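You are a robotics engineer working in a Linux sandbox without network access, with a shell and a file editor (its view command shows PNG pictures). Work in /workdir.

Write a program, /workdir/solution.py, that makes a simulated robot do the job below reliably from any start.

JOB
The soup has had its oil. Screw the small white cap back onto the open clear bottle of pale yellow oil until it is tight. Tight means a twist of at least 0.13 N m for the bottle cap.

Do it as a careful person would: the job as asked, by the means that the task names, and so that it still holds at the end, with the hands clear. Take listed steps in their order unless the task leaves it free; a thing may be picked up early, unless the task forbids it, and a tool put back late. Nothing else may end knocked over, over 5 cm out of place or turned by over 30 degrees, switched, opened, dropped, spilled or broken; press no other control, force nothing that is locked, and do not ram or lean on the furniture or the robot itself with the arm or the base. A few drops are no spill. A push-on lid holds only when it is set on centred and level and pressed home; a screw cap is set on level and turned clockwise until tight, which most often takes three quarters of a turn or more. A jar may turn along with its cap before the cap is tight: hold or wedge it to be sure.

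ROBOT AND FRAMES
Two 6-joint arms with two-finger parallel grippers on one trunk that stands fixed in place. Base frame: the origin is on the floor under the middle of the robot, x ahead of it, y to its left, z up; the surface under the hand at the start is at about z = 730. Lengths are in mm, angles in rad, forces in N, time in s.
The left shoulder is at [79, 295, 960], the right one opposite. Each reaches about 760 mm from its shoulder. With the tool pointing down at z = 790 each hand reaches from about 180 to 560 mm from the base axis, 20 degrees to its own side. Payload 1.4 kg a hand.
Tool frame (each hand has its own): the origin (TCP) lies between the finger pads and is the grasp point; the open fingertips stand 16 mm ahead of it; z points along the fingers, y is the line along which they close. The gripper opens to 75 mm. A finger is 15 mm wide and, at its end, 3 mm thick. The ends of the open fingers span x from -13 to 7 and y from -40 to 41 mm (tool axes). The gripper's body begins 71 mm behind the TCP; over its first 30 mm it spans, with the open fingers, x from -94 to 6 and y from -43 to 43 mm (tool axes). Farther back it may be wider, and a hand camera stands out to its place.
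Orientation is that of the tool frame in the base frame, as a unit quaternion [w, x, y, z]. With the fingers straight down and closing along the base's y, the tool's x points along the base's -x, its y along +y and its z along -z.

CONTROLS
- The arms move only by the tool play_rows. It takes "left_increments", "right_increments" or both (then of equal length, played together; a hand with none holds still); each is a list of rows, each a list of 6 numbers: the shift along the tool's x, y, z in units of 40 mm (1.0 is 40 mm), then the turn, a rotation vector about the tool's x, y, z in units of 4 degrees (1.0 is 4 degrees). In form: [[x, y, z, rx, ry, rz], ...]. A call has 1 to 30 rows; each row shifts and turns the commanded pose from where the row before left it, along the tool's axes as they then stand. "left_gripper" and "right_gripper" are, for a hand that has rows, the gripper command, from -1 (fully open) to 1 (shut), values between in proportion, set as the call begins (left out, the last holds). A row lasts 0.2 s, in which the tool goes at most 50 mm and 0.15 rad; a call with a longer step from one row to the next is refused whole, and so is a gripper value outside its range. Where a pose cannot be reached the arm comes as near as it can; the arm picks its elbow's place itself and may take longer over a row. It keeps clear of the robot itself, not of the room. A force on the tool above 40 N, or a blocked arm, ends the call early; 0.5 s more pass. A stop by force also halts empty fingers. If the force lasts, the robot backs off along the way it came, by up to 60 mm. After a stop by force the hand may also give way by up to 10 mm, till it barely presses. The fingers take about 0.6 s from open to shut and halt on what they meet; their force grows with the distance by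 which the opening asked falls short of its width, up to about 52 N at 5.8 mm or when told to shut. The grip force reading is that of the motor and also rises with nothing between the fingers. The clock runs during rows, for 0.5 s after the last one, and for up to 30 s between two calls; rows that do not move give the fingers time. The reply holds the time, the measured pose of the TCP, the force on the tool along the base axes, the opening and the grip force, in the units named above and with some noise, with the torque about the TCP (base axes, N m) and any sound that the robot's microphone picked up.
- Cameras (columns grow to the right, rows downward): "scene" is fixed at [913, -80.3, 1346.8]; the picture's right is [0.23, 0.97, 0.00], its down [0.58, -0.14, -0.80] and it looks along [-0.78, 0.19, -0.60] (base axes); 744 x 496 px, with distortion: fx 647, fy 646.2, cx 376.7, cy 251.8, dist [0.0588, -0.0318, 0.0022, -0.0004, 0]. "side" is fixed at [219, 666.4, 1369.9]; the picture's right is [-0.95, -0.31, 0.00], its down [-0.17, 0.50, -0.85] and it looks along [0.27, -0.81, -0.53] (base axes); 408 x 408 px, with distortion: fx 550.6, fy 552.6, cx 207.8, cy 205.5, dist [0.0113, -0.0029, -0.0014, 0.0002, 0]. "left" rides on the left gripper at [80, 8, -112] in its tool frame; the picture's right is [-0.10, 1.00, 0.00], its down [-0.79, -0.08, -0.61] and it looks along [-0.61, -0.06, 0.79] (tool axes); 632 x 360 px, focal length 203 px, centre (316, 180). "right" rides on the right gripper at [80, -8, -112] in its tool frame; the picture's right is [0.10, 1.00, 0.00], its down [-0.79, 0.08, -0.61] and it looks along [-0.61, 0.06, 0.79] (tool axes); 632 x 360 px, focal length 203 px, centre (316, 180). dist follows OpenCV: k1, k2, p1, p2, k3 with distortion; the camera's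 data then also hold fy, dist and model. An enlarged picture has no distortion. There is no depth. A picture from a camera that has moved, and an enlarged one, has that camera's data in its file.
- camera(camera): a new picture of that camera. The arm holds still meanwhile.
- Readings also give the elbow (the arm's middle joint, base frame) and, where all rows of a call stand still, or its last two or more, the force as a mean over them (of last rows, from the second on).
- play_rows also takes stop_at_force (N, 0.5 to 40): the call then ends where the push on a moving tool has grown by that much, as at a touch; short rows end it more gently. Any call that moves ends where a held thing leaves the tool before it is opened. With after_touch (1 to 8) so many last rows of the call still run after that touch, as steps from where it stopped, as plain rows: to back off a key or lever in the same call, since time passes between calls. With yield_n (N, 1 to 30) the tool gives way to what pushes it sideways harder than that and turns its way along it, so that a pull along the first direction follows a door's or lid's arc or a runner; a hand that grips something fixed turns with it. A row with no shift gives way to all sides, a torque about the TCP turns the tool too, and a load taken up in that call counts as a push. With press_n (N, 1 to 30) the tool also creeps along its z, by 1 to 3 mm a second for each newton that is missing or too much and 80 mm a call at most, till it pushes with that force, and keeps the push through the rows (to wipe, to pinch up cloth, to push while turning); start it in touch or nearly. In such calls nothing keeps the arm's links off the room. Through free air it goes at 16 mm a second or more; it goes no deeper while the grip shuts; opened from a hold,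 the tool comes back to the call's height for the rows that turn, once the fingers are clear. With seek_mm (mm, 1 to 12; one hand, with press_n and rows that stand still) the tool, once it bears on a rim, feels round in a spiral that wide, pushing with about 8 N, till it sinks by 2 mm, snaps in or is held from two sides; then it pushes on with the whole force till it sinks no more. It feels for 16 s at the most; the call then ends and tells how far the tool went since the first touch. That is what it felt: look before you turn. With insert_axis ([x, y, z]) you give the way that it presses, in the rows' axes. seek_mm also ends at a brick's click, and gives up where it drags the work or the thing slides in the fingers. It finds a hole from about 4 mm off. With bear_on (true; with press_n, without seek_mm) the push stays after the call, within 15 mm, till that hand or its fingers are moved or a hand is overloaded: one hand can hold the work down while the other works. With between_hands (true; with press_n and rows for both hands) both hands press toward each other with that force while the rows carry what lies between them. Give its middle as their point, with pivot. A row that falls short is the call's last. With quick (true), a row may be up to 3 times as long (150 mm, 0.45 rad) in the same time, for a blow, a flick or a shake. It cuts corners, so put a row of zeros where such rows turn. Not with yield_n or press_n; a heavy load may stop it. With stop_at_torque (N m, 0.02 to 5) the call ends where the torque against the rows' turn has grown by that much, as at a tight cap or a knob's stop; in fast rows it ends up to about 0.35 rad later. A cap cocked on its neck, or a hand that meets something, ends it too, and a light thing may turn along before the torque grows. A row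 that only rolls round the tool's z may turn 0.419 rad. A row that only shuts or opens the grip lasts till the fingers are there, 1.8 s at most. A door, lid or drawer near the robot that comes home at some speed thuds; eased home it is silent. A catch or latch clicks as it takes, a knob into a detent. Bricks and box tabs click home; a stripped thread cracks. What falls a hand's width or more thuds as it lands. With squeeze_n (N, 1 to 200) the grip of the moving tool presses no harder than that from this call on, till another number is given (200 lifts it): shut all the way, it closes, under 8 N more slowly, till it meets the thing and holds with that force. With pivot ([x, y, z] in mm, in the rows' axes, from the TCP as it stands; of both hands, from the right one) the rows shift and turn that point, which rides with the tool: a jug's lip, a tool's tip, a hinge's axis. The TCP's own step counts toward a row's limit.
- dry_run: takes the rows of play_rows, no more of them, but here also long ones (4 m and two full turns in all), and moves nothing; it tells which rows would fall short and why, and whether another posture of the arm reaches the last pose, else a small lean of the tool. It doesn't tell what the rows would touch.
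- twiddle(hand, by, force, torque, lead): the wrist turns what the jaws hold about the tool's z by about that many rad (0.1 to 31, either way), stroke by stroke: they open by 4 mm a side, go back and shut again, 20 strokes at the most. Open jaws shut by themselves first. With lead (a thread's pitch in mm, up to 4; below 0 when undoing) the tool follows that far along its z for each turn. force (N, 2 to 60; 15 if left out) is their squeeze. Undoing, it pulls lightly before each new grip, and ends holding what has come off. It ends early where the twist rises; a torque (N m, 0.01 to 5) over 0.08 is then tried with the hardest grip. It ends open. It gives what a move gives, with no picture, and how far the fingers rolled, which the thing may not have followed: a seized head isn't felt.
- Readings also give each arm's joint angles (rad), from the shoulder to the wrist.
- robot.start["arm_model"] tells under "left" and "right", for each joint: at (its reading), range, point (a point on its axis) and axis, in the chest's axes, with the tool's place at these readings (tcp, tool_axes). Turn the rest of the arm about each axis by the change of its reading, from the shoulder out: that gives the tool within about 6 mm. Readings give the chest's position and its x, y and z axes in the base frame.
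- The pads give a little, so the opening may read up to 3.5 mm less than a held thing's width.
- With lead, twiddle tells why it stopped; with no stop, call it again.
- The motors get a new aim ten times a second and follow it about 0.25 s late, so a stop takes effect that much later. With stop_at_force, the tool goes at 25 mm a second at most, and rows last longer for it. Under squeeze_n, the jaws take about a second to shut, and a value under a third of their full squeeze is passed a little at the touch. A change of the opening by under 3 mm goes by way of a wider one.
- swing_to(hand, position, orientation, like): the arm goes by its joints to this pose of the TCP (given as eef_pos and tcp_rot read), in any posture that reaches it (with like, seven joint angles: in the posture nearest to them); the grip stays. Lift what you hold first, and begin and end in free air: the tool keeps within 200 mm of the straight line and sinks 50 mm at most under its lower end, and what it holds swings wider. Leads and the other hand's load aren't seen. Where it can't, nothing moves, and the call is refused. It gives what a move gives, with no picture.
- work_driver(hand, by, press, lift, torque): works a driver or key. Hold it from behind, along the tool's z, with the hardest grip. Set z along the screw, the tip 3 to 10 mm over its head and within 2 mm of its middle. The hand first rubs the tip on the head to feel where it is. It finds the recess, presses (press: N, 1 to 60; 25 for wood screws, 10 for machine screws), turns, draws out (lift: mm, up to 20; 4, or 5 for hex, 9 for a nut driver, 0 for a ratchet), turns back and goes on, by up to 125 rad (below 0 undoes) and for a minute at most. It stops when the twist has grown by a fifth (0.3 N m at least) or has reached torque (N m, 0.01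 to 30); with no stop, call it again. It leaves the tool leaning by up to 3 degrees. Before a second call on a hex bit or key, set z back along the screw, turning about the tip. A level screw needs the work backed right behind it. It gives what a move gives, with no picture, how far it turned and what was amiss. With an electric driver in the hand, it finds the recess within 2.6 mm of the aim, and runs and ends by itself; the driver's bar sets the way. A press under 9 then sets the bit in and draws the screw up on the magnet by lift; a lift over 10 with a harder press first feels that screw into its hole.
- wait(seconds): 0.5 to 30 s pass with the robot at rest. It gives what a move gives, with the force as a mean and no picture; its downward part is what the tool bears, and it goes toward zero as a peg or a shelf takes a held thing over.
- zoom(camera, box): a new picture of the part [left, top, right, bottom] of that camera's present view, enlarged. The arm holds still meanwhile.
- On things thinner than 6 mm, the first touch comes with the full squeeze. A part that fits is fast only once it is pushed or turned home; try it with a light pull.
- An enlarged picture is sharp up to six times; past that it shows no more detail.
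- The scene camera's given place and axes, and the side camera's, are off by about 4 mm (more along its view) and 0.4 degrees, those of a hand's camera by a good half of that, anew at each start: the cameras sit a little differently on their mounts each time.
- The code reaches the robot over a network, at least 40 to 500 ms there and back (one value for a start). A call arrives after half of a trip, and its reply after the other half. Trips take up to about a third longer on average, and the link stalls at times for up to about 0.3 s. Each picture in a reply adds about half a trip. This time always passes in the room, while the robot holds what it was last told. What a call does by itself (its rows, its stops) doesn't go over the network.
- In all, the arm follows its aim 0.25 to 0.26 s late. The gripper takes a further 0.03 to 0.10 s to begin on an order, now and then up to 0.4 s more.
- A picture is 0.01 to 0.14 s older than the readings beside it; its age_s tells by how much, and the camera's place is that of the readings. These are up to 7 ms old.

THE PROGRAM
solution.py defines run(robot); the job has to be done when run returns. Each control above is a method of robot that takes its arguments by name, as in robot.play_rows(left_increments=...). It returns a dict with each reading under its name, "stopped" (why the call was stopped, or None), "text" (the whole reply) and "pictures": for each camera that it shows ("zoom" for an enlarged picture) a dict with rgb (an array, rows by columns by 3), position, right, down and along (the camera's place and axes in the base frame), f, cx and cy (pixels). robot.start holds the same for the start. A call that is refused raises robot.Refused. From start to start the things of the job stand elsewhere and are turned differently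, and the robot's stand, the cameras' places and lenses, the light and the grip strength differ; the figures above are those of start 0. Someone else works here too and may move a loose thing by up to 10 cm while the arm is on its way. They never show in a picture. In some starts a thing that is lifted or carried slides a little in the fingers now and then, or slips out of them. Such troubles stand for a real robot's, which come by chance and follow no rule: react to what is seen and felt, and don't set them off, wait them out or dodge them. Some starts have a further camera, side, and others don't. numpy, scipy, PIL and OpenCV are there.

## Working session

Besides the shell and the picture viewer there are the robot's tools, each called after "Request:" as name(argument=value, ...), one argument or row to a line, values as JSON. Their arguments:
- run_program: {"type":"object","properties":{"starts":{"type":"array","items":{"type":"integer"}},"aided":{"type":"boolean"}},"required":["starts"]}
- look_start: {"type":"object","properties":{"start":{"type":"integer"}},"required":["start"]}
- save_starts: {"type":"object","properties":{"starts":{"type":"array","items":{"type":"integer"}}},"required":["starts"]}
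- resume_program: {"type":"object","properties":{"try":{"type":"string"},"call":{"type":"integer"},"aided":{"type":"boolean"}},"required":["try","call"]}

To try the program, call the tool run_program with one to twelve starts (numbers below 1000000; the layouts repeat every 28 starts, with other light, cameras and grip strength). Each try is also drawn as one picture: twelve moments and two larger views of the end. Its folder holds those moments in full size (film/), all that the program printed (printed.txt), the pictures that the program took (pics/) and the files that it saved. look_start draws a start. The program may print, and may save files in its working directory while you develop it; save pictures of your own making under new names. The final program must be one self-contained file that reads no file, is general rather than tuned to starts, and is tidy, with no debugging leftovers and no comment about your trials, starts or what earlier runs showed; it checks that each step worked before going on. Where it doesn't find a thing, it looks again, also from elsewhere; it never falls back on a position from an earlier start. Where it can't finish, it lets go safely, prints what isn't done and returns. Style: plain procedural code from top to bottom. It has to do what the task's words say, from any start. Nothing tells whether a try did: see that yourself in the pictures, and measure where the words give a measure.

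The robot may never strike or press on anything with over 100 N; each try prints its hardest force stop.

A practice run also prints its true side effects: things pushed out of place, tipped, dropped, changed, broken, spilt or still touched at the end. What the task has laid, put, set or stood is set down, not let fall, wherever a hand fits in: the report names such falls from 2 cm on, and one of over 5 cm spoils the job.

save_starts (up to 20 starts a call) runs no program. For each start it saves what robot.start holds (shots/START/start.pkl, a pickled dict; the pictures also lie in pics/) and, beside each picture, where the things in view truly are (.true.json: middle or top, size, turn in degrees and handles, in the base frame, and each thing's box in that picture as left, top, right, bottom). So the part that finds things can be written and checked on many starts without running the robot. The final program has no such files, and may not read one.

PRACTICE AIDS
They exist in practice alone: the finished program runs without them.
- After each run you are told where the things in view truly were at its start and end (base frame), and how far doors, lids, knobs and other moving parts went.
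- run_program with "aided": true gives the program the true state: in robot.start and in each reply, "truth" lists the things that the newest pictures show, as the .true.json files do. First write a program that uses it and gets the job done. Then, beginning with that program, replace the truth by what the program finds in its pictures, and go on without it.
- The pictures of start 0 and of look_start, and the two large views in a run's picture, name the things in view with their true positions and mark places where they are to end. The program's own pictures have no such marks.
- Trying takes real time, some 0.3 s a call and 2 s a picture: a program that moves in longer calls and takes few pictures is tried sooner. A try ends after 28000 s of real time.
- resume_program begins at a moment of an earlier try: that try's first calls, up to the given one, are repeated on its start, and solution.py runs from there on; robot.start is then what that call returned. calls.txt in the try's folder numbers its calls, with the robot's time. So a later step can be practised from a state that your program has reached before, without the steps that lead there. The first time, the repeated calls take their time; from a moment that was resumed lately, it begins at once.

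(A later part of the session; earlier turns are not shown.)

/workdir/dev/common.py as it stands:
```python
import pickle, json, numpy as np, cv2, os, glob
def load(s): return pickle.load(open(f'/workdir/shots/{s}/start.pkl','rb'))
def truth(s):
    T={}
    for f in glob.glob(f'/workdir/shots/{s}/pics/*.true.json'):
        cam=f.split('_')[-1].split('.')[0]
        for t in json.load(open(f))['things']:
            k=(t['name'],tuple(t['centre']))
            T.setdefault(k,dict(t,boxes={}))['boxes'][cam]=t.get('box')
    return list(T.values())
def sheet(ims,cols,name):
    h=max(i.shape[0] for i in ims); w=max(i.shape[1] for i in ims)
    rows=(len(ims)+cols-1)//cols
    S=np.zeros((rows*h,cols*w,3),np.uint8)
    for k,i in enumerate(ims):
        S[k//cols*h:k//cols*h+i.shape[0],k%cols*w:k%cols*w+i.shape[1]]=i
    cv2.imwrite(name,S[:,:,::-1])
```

View /workdir/v/scene0.png

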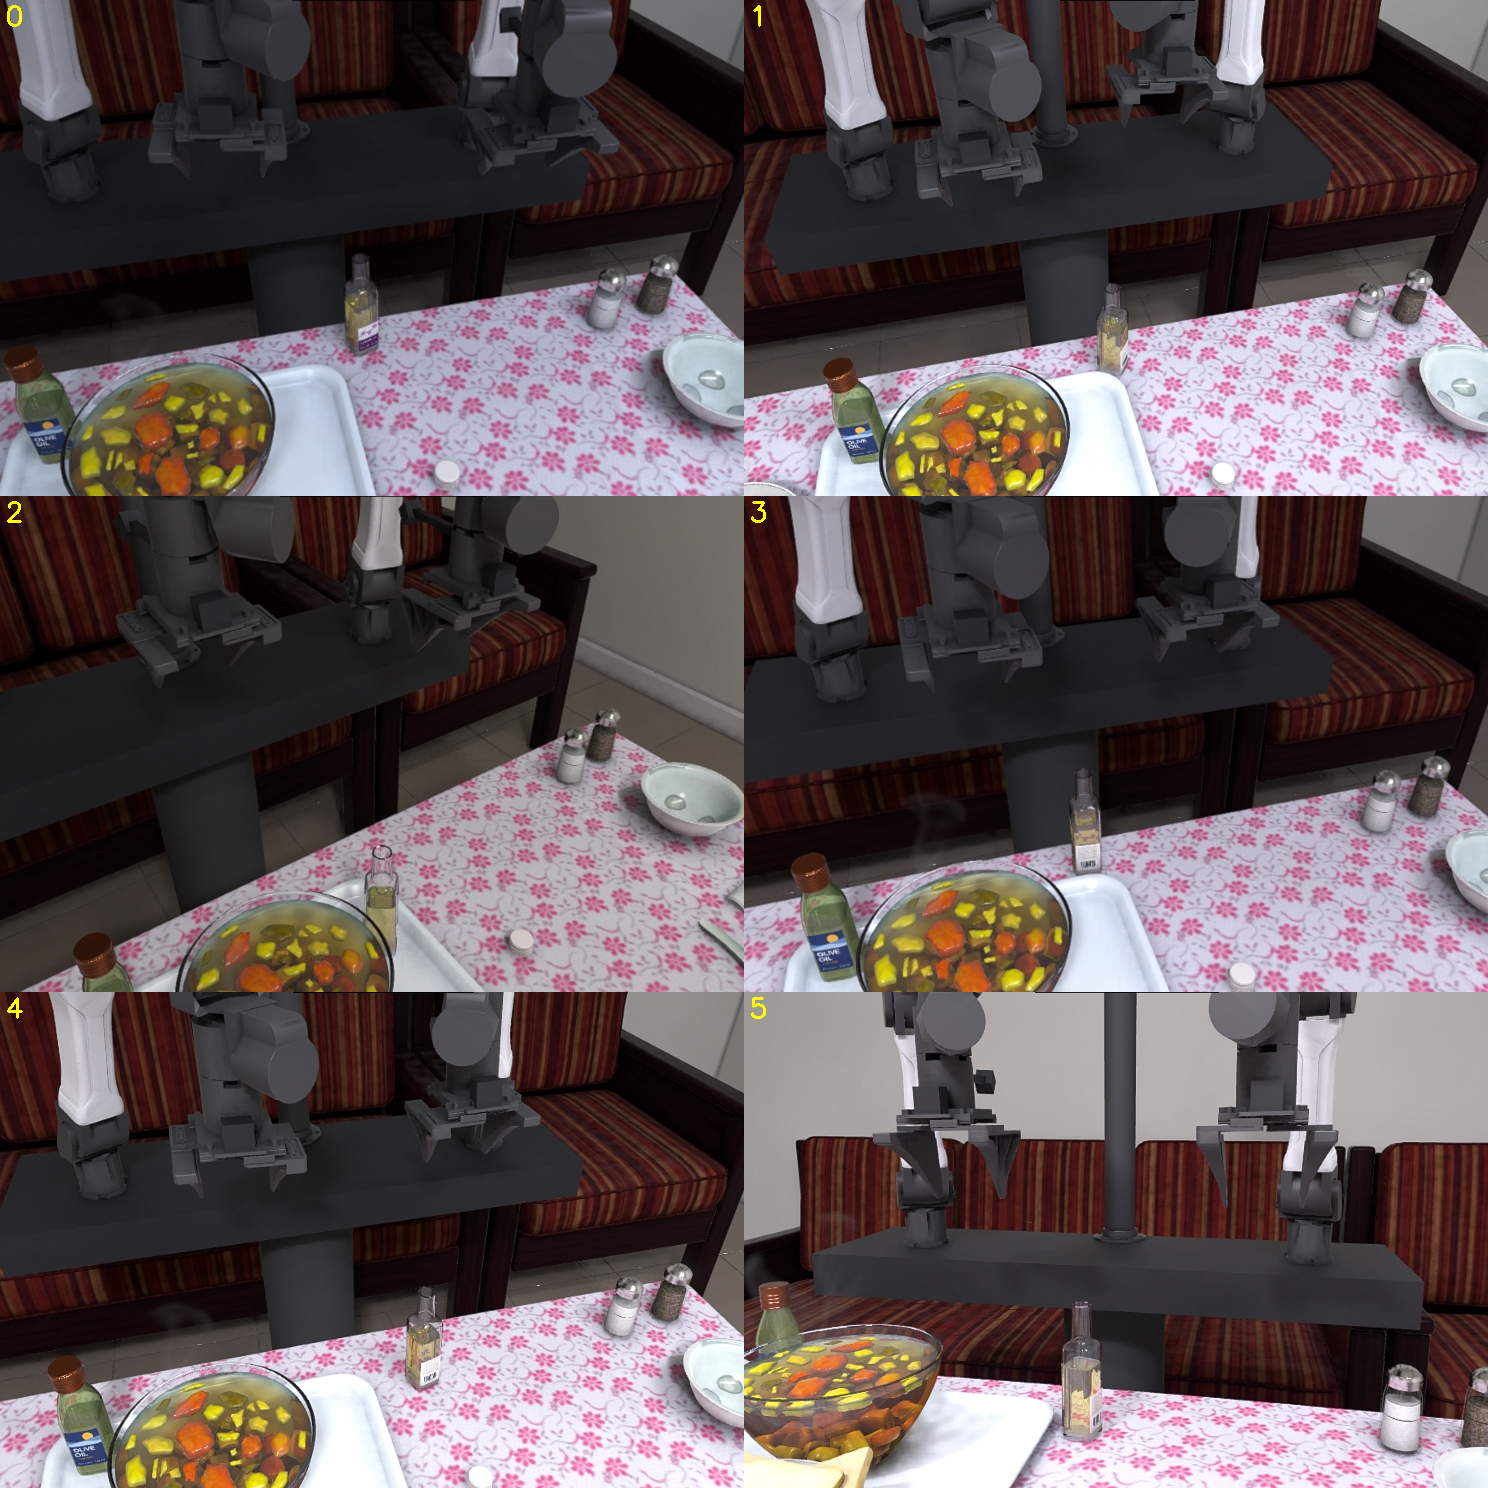

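View /workdir/v/scene6.png

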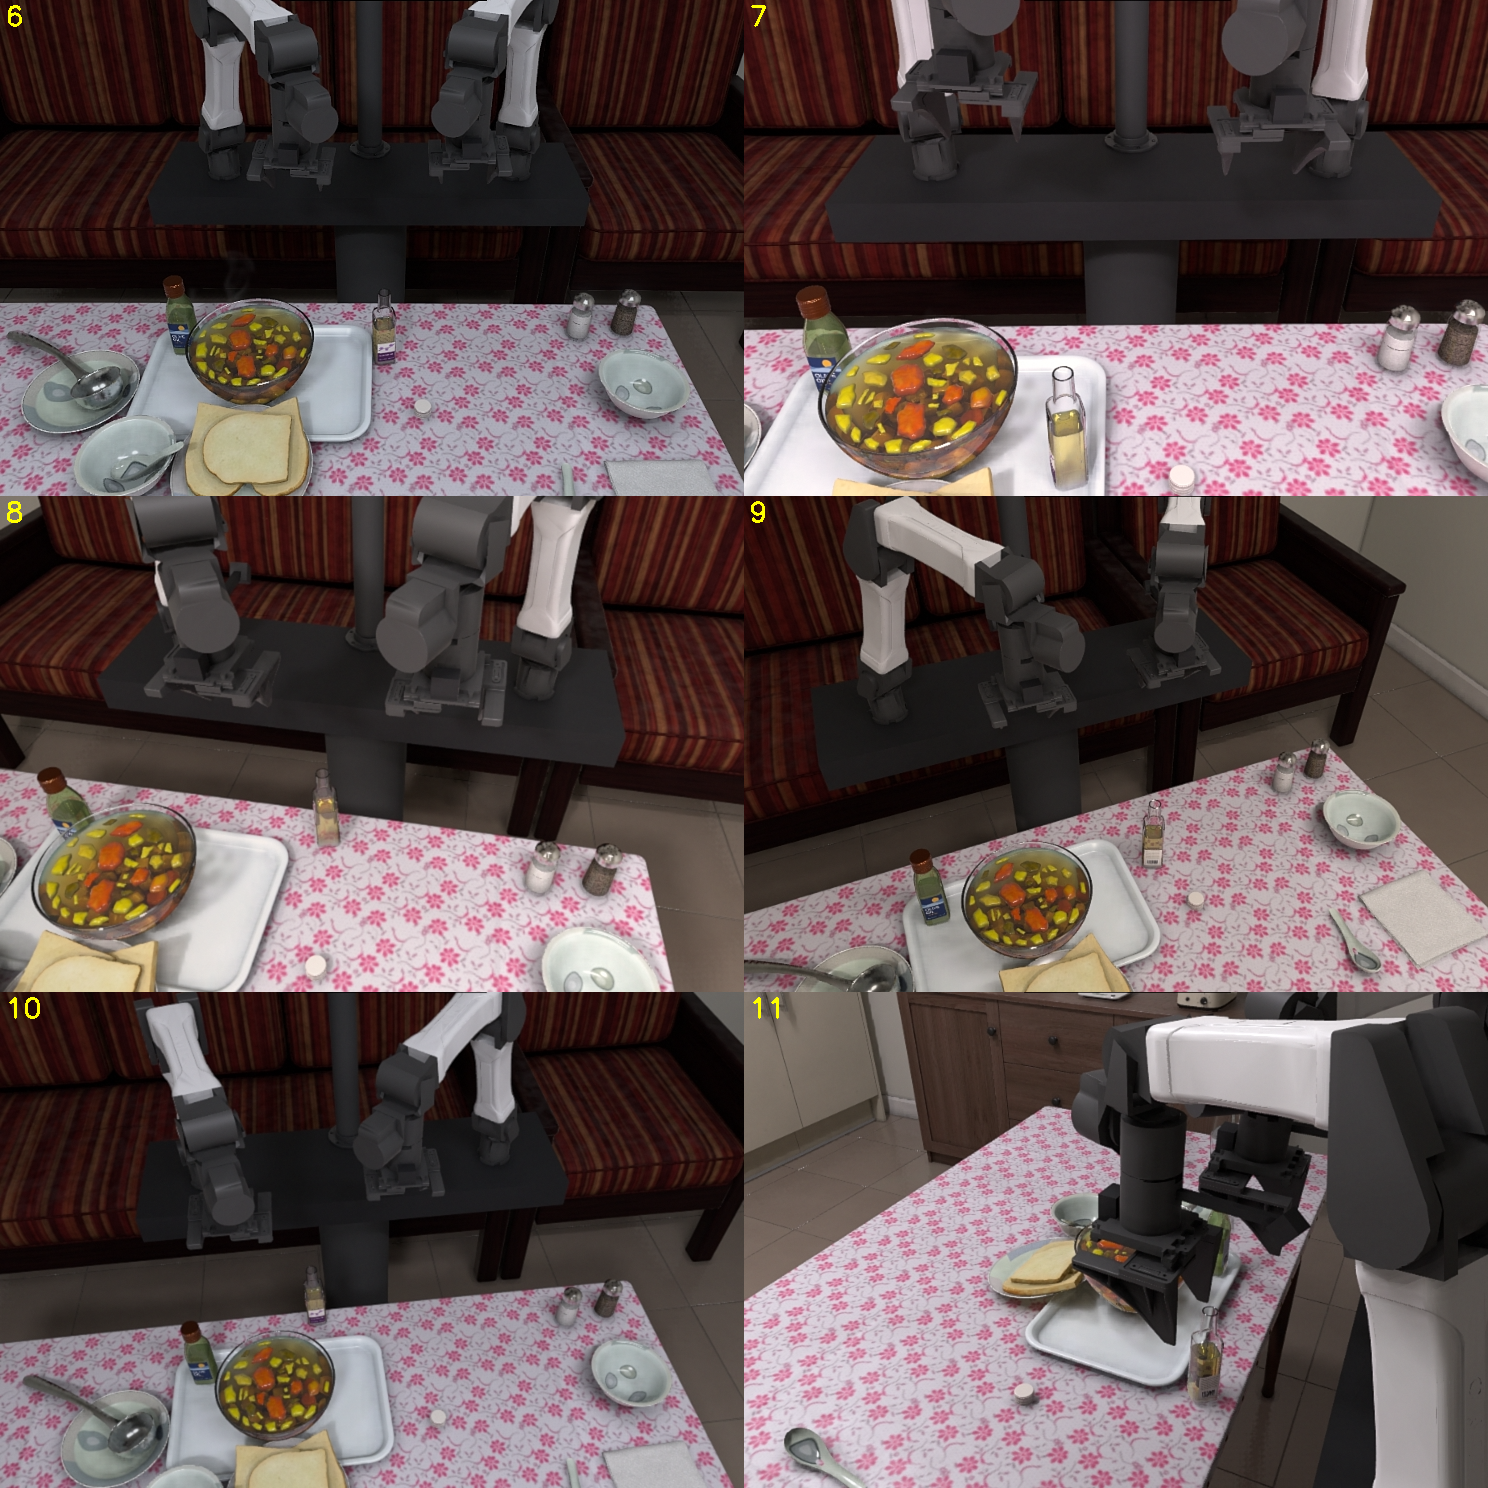

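View /workdir/v/scene12.png

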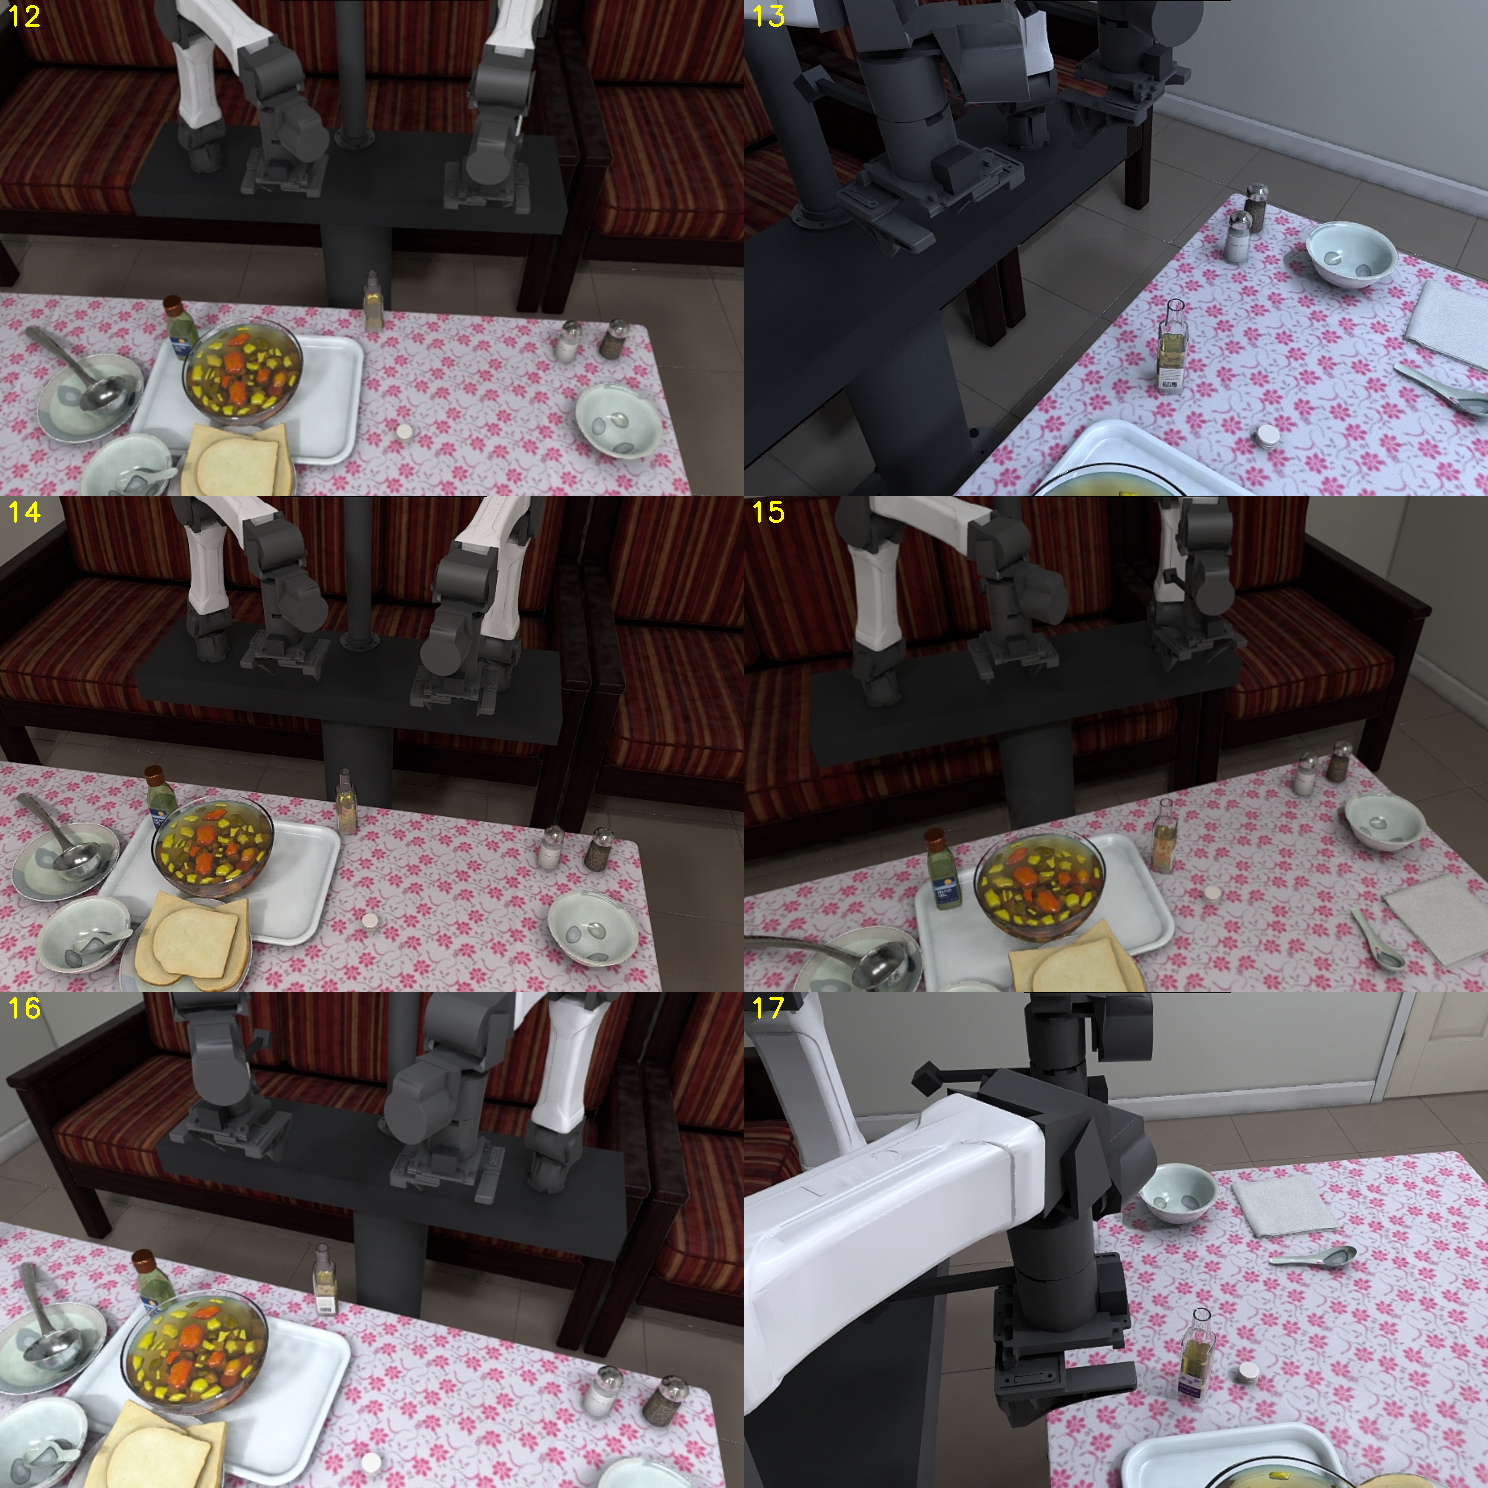

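View /workdir/v/scene18.png

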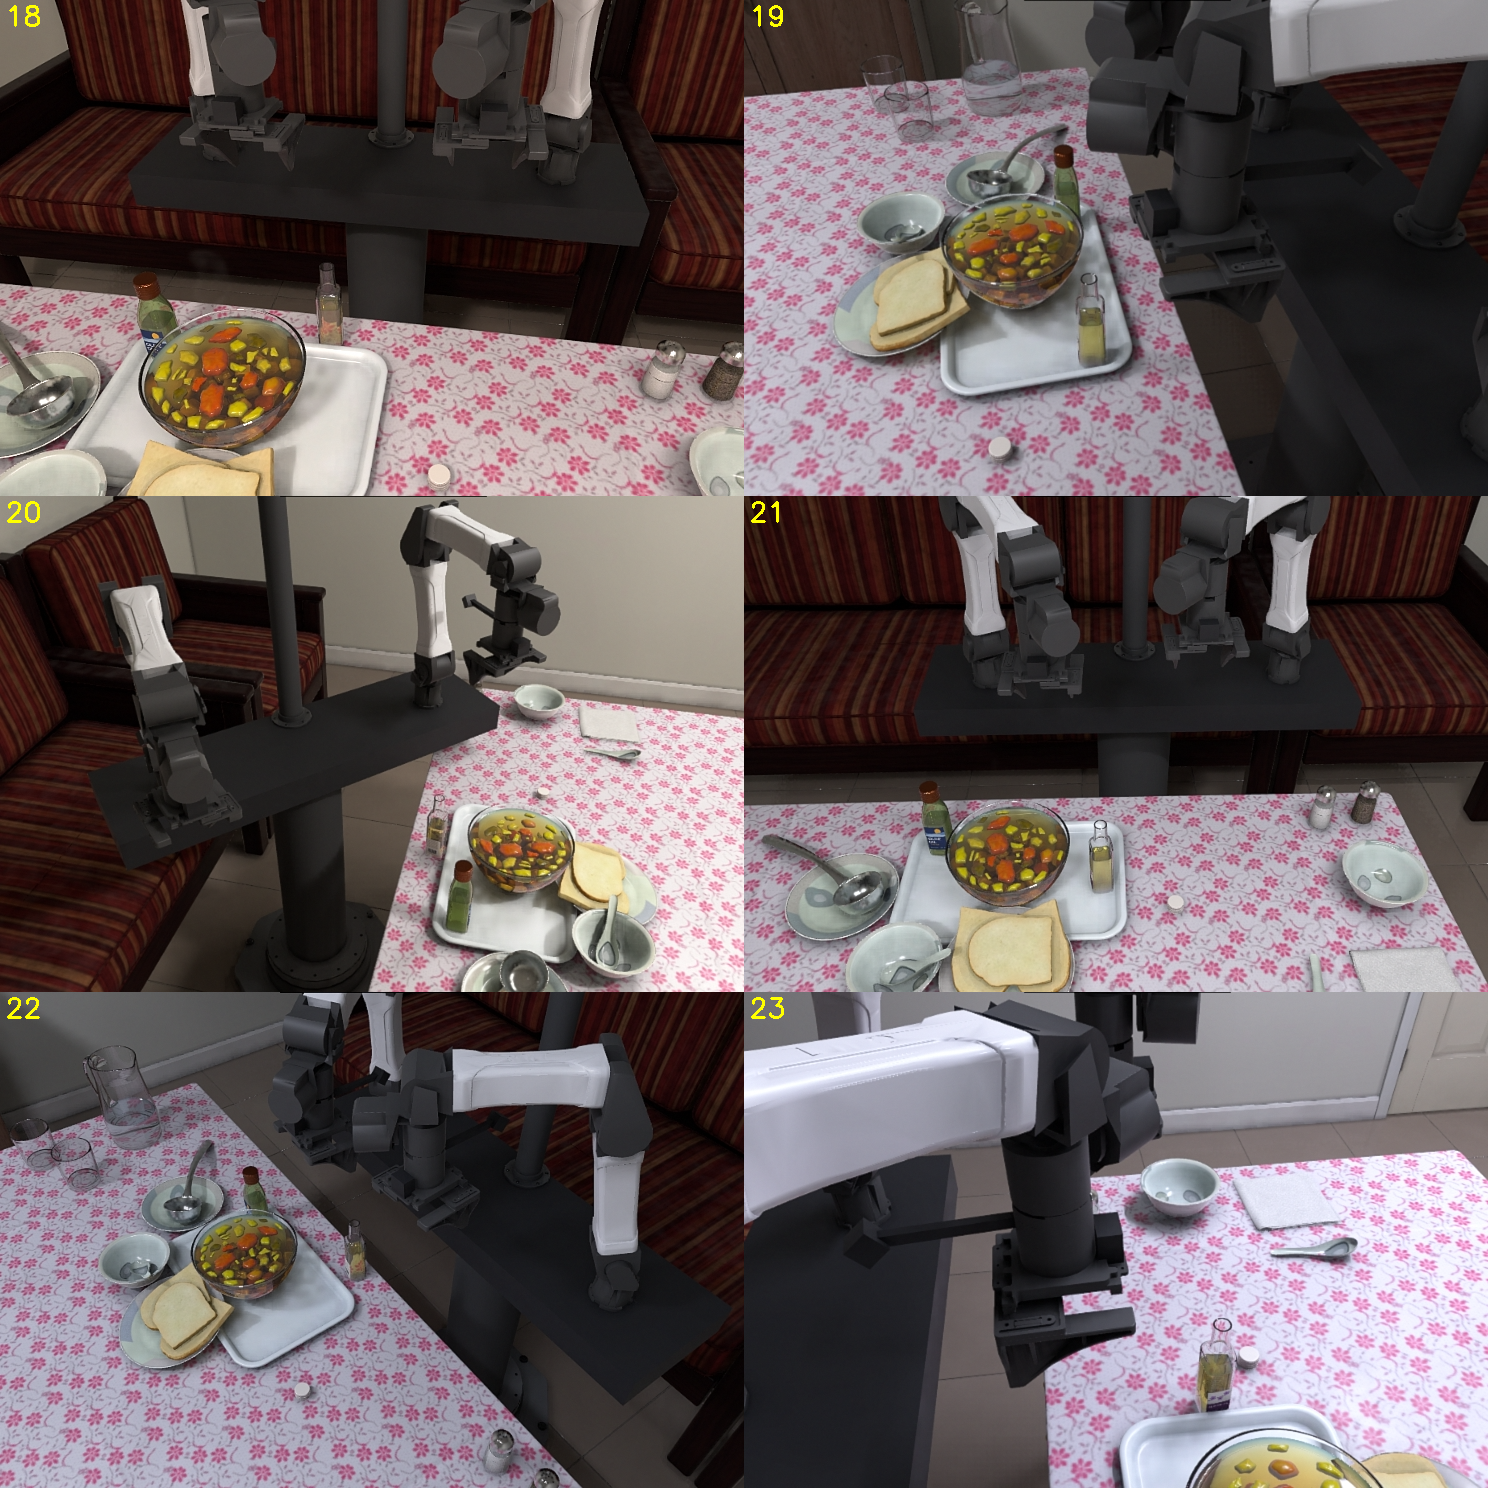

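View /workdir/v/scene24.png

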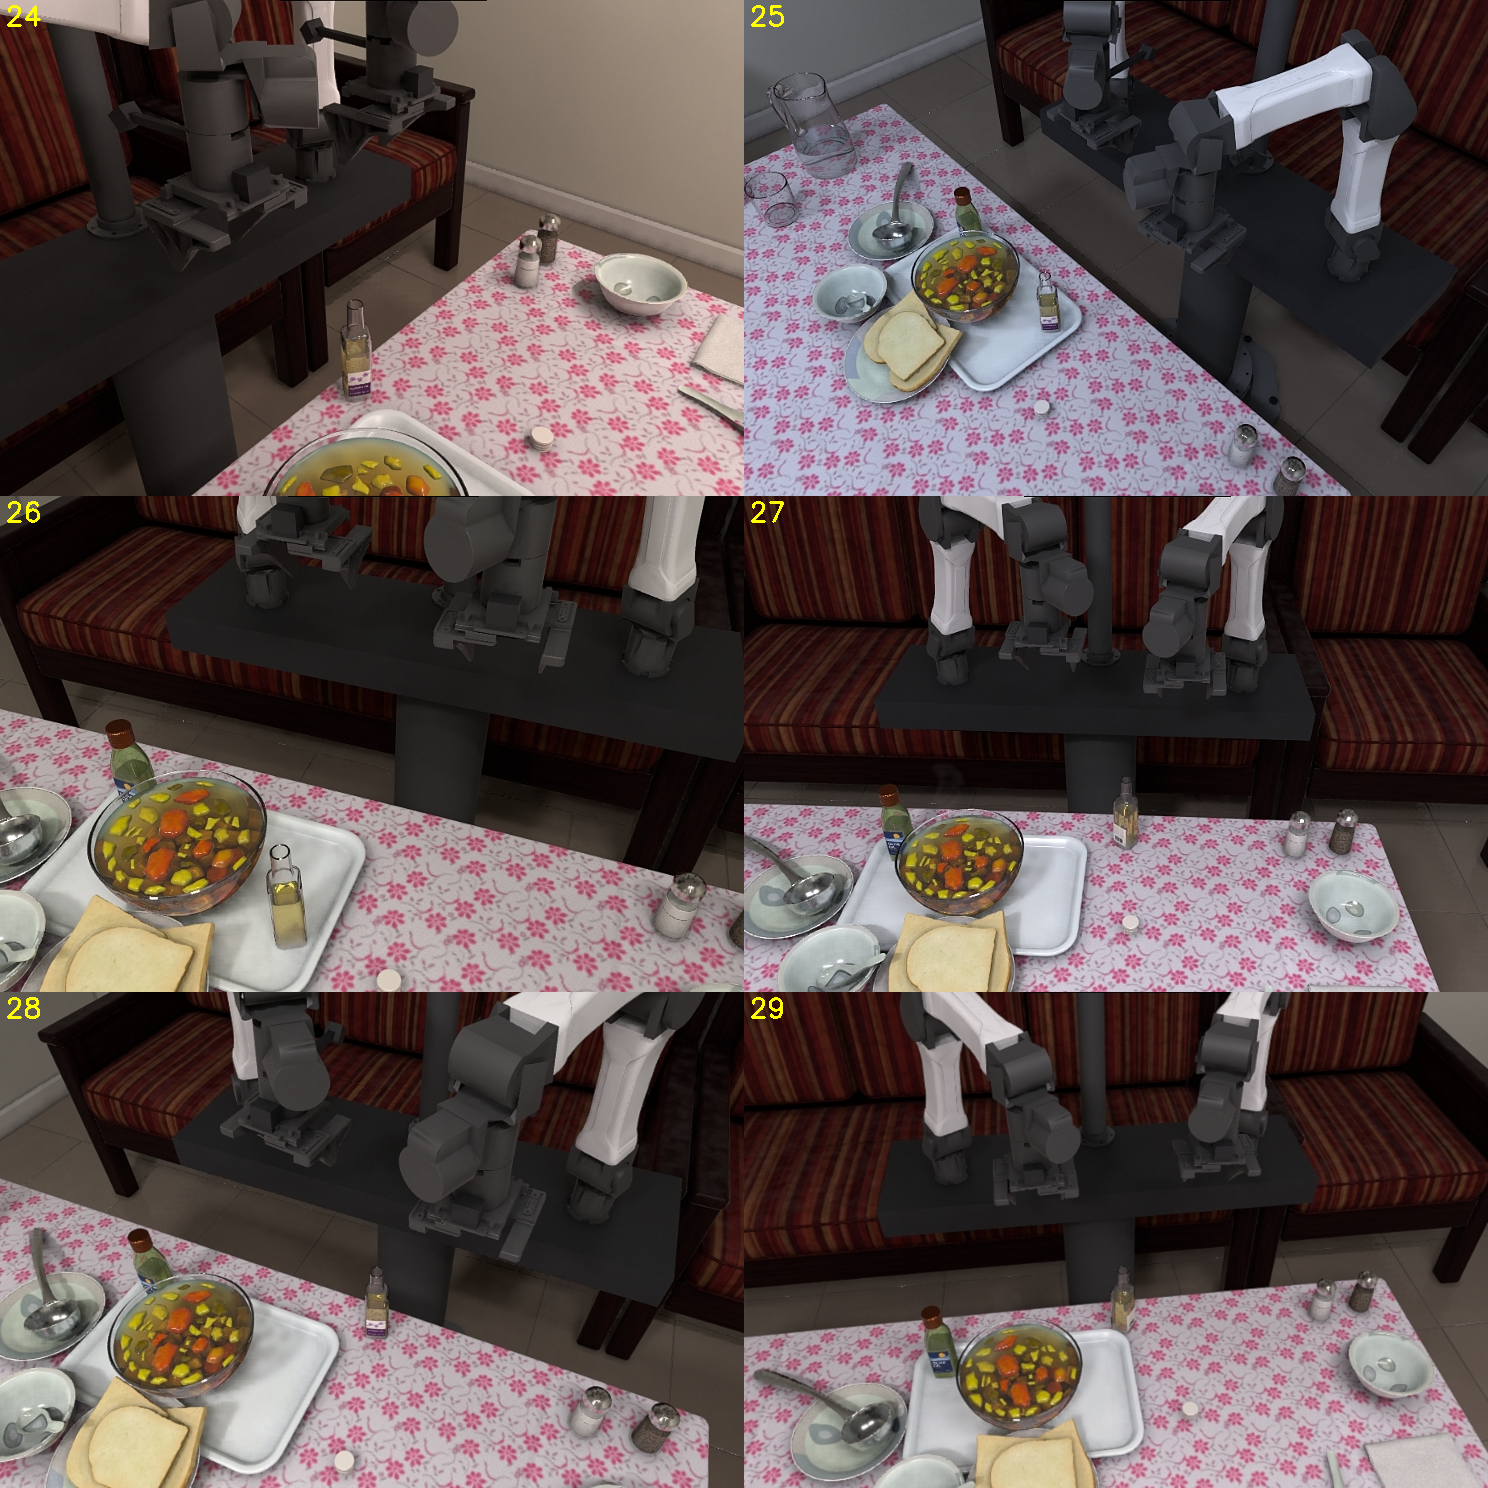

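```bash
cd /workdir/dev; python3 -c "
from common import *
for s in (20,8,11,32):
    print(s)
    for t in truth(s):
        if 'piece' not in t['name']: print('    ',t)
for s in range(28):
    print(s,[ (t['yaw']) for t in truth(s) if 'almond' in t['name']], load(s)['pictures']['side']['position'], load(s)['chest position'])
d=load(20)
ims=[d['pictures'][c]['rgb'] for c in ('left','right','side')]
sheet(ims,2,'../v/a.png')
"; cat ../shots/20/pics/000_left.true.json | head -c 1500
```

```text
20
     {'name': 'almond oil bottle', 'centre': [371.0, 105.0, 802.0], 'size': [36.0, 36.0, 144.0], 'yaw': -148.0, 'tilt': 0, 'foot_top_z': [730.0, 874.0], 'box': [116, 232, 143, 286], 'boxes': {'side': [116, 232, 143, 286], 'scene': [425, 298, 448, 364], 'right': [546, 136, 632, 199], 'left': [196, 148, 239, 205]}}
     {'name': 'bottle cap', 'centre': [354.0, 410.0, 738.0], 'size': [26.0, 26.0, 16.0], 'yaw': 135.0, 'tilt': 0, 'foot_top_z': [730.0, 746.0], 'box': [259, 373, 276, 392], 'boxes': {'side': [259, 373, 276, 392], 'scene': [536, 291, 549, 304], 'right': None, 'left': [360, 127, 374, 142]}}
8
     {'name': 'almond oil bottle', 'centre': [334.0, 5.0, 802.0], 'size': [36.0, 36.0, 144.0], 'yaw': -162.0, 'tilt': 0, 'foot_top_z': [730.0, 874.0], 'box': [188, 219, 202, 267], 'boxes': {'side': [188, 219, 202, 267], 'scene': [311, 272, 341, 352], 'right': [362, 85, 410, 141], 'left': [181, 111, 238, 170]}}
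     {'name': 'salt shaker', 'centre': [360.0, 320.0, 774.0], 'size': [42.0, 42.0, 88.0], 'yaw': 100.0, 'tilt': 0, 'foot_top_z': [730.0, 818.0], 'box': [297, 258, 314, 290], 'boxes': {'side': [297, 258, 314, 290], 'scene': [522, 344, 562, 400], 'right': [519, 109, 584, 148], 'left': [387, 102, 428, 140]}}
11
     {'name': 'almond oil bottle', 'centre': [326.0, -16.0, 802.0], 'size': [36.0, 36.0, 144.0], 'yaw': 42.0, 'tilt': 0, 'foot_top_z': [730.0, 874.0], 'box': [148, 247, 179, 335], 'boxes': {'side': [148, 247, 179, 335], 'scene': [443, 314, 480, 414], 'right': [328, 105, 360, 168], 'left': [191, 98, 247, 155]}}
32
     {'name': 'almond oil bottle', 'centre': [431.0, 77.0, 802.0], 'size': [36.0, 36.0, 144.0], 'yaw': -73.0, 'tilt': 0, 'foot_top_z': [730.0, 874.0], 'box': [226, 271, 256, 362], 'boxes': {'side': [226, 271, 256, 362], 'scene': [311, 291, 343, 397], 'right': [355, 162, 364, 199], 'left': [206, 137, 249, 202]}}
     {'name': 'salt shaker', 'centre': [410.0, 370.0, 774.0], 'size': [42.0, 42.0, 88.0], 'yaw': 100.0, 'tilt': 0, 'foot_top_z': [730.0, 818.0], 'box': [200, 209, 221, 253], 'boxes': {'side': [200, 209, 221, 253], 'scene': [549, 363, 595, 436], 'right': [485, 169, 534, 208], 'left': [376, 111, 413, 150]}}
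     {'name': 'pepper shaker', 'centre': [400.0, 450.0, 774.0], 'size': [42.0, 42.0, 88.0], 'yaw': 70.0, 'tilt': 0, 'foot_top_z': [730.0, 818.0], 'box': [193, 190, 212, 228], 'boxes': {'side': [193, 190, 212, 228], 'scene': [619, 370, 671, 445], 'right': [522, 170, 578, 209], 'left': [420, 99, 467, 140]}}
0 [109.0] [ 219.   666.4 1369.9] [0.1, 0.0, 960.2]
1 [-35.0] [ 236.3  573.3 1395.1] [-0.0, 0.0, 959.9]
2 [143.0] [ 913.3  372.4 1351.3] [-0.0, -0.0, 959.9]
3 [-97.0] [ 918.7  771.5 1497.2] [-0.1, 0.1, 960.0]
4 [-73.0] [ 605.   890.7 1538.8] [0.0, 0.1, 960.1]
5 [-14.0] [-242.7  914.4 1123.4] [0.1, 0.0, 960.0]
6 [103.0] [ 630.5 -513.7 1349.7] [0.2, -0.0, 960.0]
7 [15.0] [ 192.4 -538.2 1306.7] [0.0, -0.1, 960.0]
8 [-162.0] [1566.6  344.4 1678. ] [-0.0, -0.0, 959.9]
9 [-113.0] [ 415.2 -463.1 1458.3] [0.1, -0.3, 960.1]
10 [93.0] [ 672.1  662.8 1767.5] [-0.0, -0.1, 960.1]
11 [42.0] [ 848.5 -294.2 1345. ] [0.1, -0.1, 959.8]
12 [-168.0] [ 704.9 -605.7 1723.2] [0.0, 0.0, 960.0]
13 [-149.0] [1179.6  213.6 1647.9] [-0.1, -0.2, 960.1]
14 [-158.0] [ 480.3 -463.7 1417.9] [-0.1, -0.1, 960.0]
15 [-41.0] [ 102.2  857.3 1574.2] [-0.0, 0.0, 960.0]
16 [-74.0] [ 675.6 -787.7 1659.3] [0.0, -0.1, 959.9]
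17 [-33.0] [1193.   737.7 1965.9] [-0.1, -0.0, 960.0]
18 [10.0] [ 719.8 -544.6 1316.7] [0.0, 0.0, 960.1]
19 [81.0] [1141.3 -147.1 1646.6] [-0.1, 0.0, 959.9]
20 [-148.0] [ 641.8  542.7 1586.4] [0.1, 0.2, 959.9]
21 [9.0] [ 208.8  463.9 1390.6] [-0.1, 0.1, 960.1]
22 [-105.0] [ 954.    84.7 1328.7] [-0.1, 0.0, 960.2]
23 [7.0] [ 939.2  215.5 1316.5] [-0.0, -0.0, 960.0]
24 [53.0] [ 942.7  288.7 1357.9] [-0.1, -0.1, 959.8]
25 [141.0] [ 989.2 -477.5 1675.5] [-0.0, 0.1, 960.2]
26 [28.0] [ 222.1  551.5 1358. ] [0.0, 0.0, 959.9]
27 [-129.0] [ 407.3 -539.1 1370.5] [0.1, -0.0, 960.0]
{"time_s": 0.0, "things": [{"name": "almond oil bottle", "centre": [371.0, 105.0, 802.0], "size": [36.0, 36.0, 144.0], "yaw": -148.0, "tilt": 0, "foot_top_z": [730.0, 874.0], "box": [196, 148, 239, 205]}, {"name": "onion piece", "centre": [443.0, 224.0, 823.0], "size": [16.0, 22.0, 10.0], "yaw": 135.0, "tilt": 7, "foot_top_z": [816.0, 830.0]}, {"name": "marrow piece", "centre": [460.0, 259.0, 825.0], "size": [11.0, 22.0, 7.0], "yaw": 135.0, "tilt": 5, "foot_top_z": [821.0, 829.0]}, {"name": "cabbage piece", "centre": [445.0, 199.0, 825.0], "size": [14.0, 14.0, 4.0], "yaw": 135.0, "tilt": 1, "foot_top_z": [823.0, 828.0]}, {"name": "bottle cap", "centre": [354.0, 410.0, 738.0], "size": [26.0, 26.0, 16.0], "yaw": 135.0, "tilt": 0, "foot_top_z": [730.0, 746.0], "box": [360, 127, 374, 142]}, {"name": "pumpkin piece", "centre": [472.0, 243.0, 822.0], "size": [19.0, 28.0, 13.0], "yaw": 135.0, "tilt": 8, "foot_top_z": [814.0, 831.0], "box": [291, 210, 299, 216]}, {"name": "onion piece", "centre": [466.0, 211.0, 823.0], "size": [20.0, 22.0, 8.0], "yaw": 135.0, "tilt": 1, "foot_top_z": [819.0, 827.0]}, {"name": "green pepper piece", "centre": [454.0, 168.0, 824.0], "size": [30.0, 25.0, 6.0], "yaw": 135.0, "tilt":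 1, "foot_top_z": [821.0, 827.0]}, {"name": "cabbage piece", "centre": [472.0, 189.0, 825.0], "size": [13.0, 21.0, 5.0], "yaw": 135.0, "tilt": 1, "foot_top_z": [823.0, 828.0]}, {"name": "tomato piece", "centre": [489.0, 220.0, 822.0], "size": [20.0, 29.0, 11.0], "yaw": 135.0, "
```

Request:
look_start(
  start=7,
)

```text
t: 0.0
left_eef_pos: [306.8, 135.5, 988.7]
left_tcp_rot: [0.003, -0.001, 1.0, 0.001]
left_force: [0.4, 0.4, 0.4]
left_moment: [-0.02, 0.01, 0.03]
left_grip_width: 74.8
left_grip_force: 0.2
left_joint angles: [0.518, 0.234, 0.0, 1.527, 1.377, 1.576, 0.518]
left_elbow: [128.8, 257.1, 1217.3]
right_eef_pos: [288.0, -167.2, 1025.4]
right_tcp_rot: [0.002, -0.002, 1.0, 0.005]
right_force: [0.1, -0.4, -0.2]
right_moment: [0.01, -0.01, -0.02]
right_grip_width: 75.0
right_grip_force: 0.1
right_joint angles: [0.45, 0.124, 0.0, 1.513, 1.497, 1.564, 0.447]
right_elbow: [106.5, -277.3, 1221.3]
chest position: [0.0, -0.1, 960.0]
chest axes: [[1.0, 0.0004, 0.0], [-0.0004, 1.0, 0.0], [0.0, 0.0, 1.0]]
pictures: runs/003_start7/pics/000_scene.png, runs/003_start7/pics/000_right.png, runs/003_start7/pics/000_left.png, runs/003_start7/pics/000_side.png
```

```bash
cd /workdir; cat > dev/kin.py <<'E'
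import numpy as np
from scipy.spatial.transform import Rotation as Rot
J=[0,1,3,4,5,6]
def rotv(v): return Rot.from_rotvec(v).as_matrix()
class Arm:
    def __init__(s,m,chest=(0,0,960)):
        s.at=np.array(m['at'])[J]; s.rng=np.array(m['range'])[J]; s.pt=np.array(m['point'])[J]+chest
        s.ax=np.array(m['axis'])[J]; s.ax/=np.linalg.norm(s.ax,axis=1)[:,None]
        s.tcp=np.array(m['tcp'])+chest; s.R=np.array(m['tool_axes']).T
    def fk(s,q,full=False):
        R=np.eye(3); t=np.zeros(3); P=[];A=[]
        for i in range(6):
            P.append(R@s.pt[i]+t); A.append(R@s.ax[i])
            r=rotv(s.ax[i]*(q[i]-s.at[i])); t=t+R@(s.pt[i]-r@s.pt[i]); R=R@r
        if full: return R@s.tcp+t,R@s.R,np.array(P),np.array(A)
        return R@s.tcp+t,R@s.R
    def ik(s,p,R,q0,n=60):
        q=np.array(q0,float)
        for _ in range(n):
            p1,R1,P,A=s.fk(q,True)
            e=np.r_[p-p1,200*Rot.from_matrix(R@R1.T).as_rotvec()]
            if np.linalg.norm(e)<0.05: break
            Jm=np.vstack([np.cross(A,p1-P).T,200*A.T])
            dq=np.linalg.solve(Jm.T@Jm+100*np.eye(6),Jm.T@e)
            dq*=min(1,0.4/np.abs(dq).max())
            q=np.clip(q+dq,s.rng[:,0],s.rng[:,1])
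        return q,np.linalg.norm(e)
def down(yaw): 
    return rotv([0,0,yaw])@np.diag([-1.,1,-1])
E
cd dev; python3 -c "
from common import *; from kin import *
np.set_printoptions(precision=2,suppress=True)
d=load(0)
for h in ('left','right'):
    a=Arm(d['arm_model'][h])
    p,R,P,A=a.fk([0,0,1.57,1.5708,1.5708,0],True); print(p,R,P,A,sep='\n')
    p,R,P,A=a.fk([0,1.57,0.035,0,1.5708,0],True); print(p,R,P,sep='\n')
a=Arm(d['arm_model']['left'])
for z in (738,880):
  for yaw in (-2,-1.57,-1,-.5,0,.5,1,1.57,2):
    best=[]
    for r in range(150,620,5):
        q,e=a.ik(np.array([60+r,300,z]),down(yaw),a.at)
        if e<1: best.append(r)
    print(z,yaw,min(best),max(best))
"
cat > ../solution.py <<'E'
import pickle, time
import numpy as np
def run(robot):
    print([a for a in dir(robot) if not a.startswith('_')])
    print(robot.start.keys())
    print(robot.start.get('truth'))
    out=[]
    def do(name,**k):
        r=getattr(robot,name)(**k); out.append((name,k,r)); print('---',name,k if 'rows' not in name else ''); print(r['text']); print({c:(p['rgb'].shape,p['f'],p['cx'],p['cy']) for c,p in r.get('pictures',{}).items()}); return r
    do('zoom',camera='scene',box=[300,240,424,364])
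    do('zoom',camera='scene',box=[0,0,744,496])
    do('zoom',camera='left',box=[140,80,245,160])
    do('camera',camera='left')
    do('play_rows',left_increments=[[-0.5,0,0,0,0,0]]*6)
    do('wait',seconds=0.5)
    do('play_rows',left_increments=[[0,0,0,0,0,0]]*2)
    do('play_rows',left_increments=[[0,0,0,0,0,0]]*2)
    do('dry_run',left_increments=[[-5,0,0,0,0,0]])
    do('swing_to',hand='left',position=[450,150,900],orientation=[0,0,1,0])
    do('camera',camera='left')
    pickle.dump(out,open('out.pkl','wb'))
E
```

```text
[ 281.11  299.93 1043.84]
[[-1.  0.  0.]
 [ 0.  1. -0.]
 [-0. -0. -1.]]
[[  60.    300.    919.1 ]
 [  80.03  299.95  960.  ]
 [  80.03  299.94 1223.97]
 [ 324.96  299.96 1284.17]
 [ 364.45  300.   1210.29]
 [ 325.01  299.96 1174.87]]
[[ 0.  0. -1.]
 [ 0.  1.  0.]
 [ 0.  1.  0.]
 [ 0.  1. -0.]
 [ 1. -0.  0.]
 [-0.  0.  1.]]
[829.55 299.92 959.56]
[[-0.03  0.    1.  ]
 [-0.    1.   -0.  ]
 [-1.    0.   -0.03]]
[[  60.    300.    919.1 ]
 [  80.03  299.95  960.  ]
 [ 344.01  299.94  960.21]
 [ 590.89  299.95 1011.8 ]
 [ 666.11  300.   1048.68]
 [ 700.13  299.95 1008.03]]
[ 281.15 -300.02 1043.82]
[[-1.  0.  0.]
 [ 0.  1.  0.]
 [-0.  0. -1.]]
[[  60.   -300.    919.1 ]
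 [  79.97 -299.97  960.  ]
 [  80.06 -299.98 1223.97]
 [ 324.9  -300.01 1284.22]
 [ 364.53 -300.08 1210.24]
 [ 325.05 -299.96 1174.92]]
[[ 0.  0.  1.]
 [ 0.  1.  0.]
 [ 0.  1.  0.]
 [ 0.  1. -0.]
 [-1.  0. -0.]
 [ 0.  0. -1.]]
[ 829.47 -300.1   959.63]
[[-0.03  0.    1.  ]
 [-0.    1.   -0.  ]
 [-1.   -0.   -0.03]]
[[  60.   -300.    919.1 ]
 [  79.97 -299.97  960.  ]
 [ 343.94 -300.02  960.12]
 [ 590.74 -300.05 1011.77]
 [ 666.06 -300.13 1048.78]
 [ 699.98 -300.01 1008.1 ]]
738 -2 150 550
738 -1.57 150 535
738 -1 150 510
738 -0.5 150 495
738 0 150 490
738 0.5 150 495
738 1 150 510
738 1.57 150 535
738 2 150 550
880 -2 150 520
880 -1.57 150 505
880 -1 150 480
880 -0.5 150 465
880 0 150 460
880 0.5 150 465
880 1 150 480
880 1.57 150 505
880 2 150 520
```

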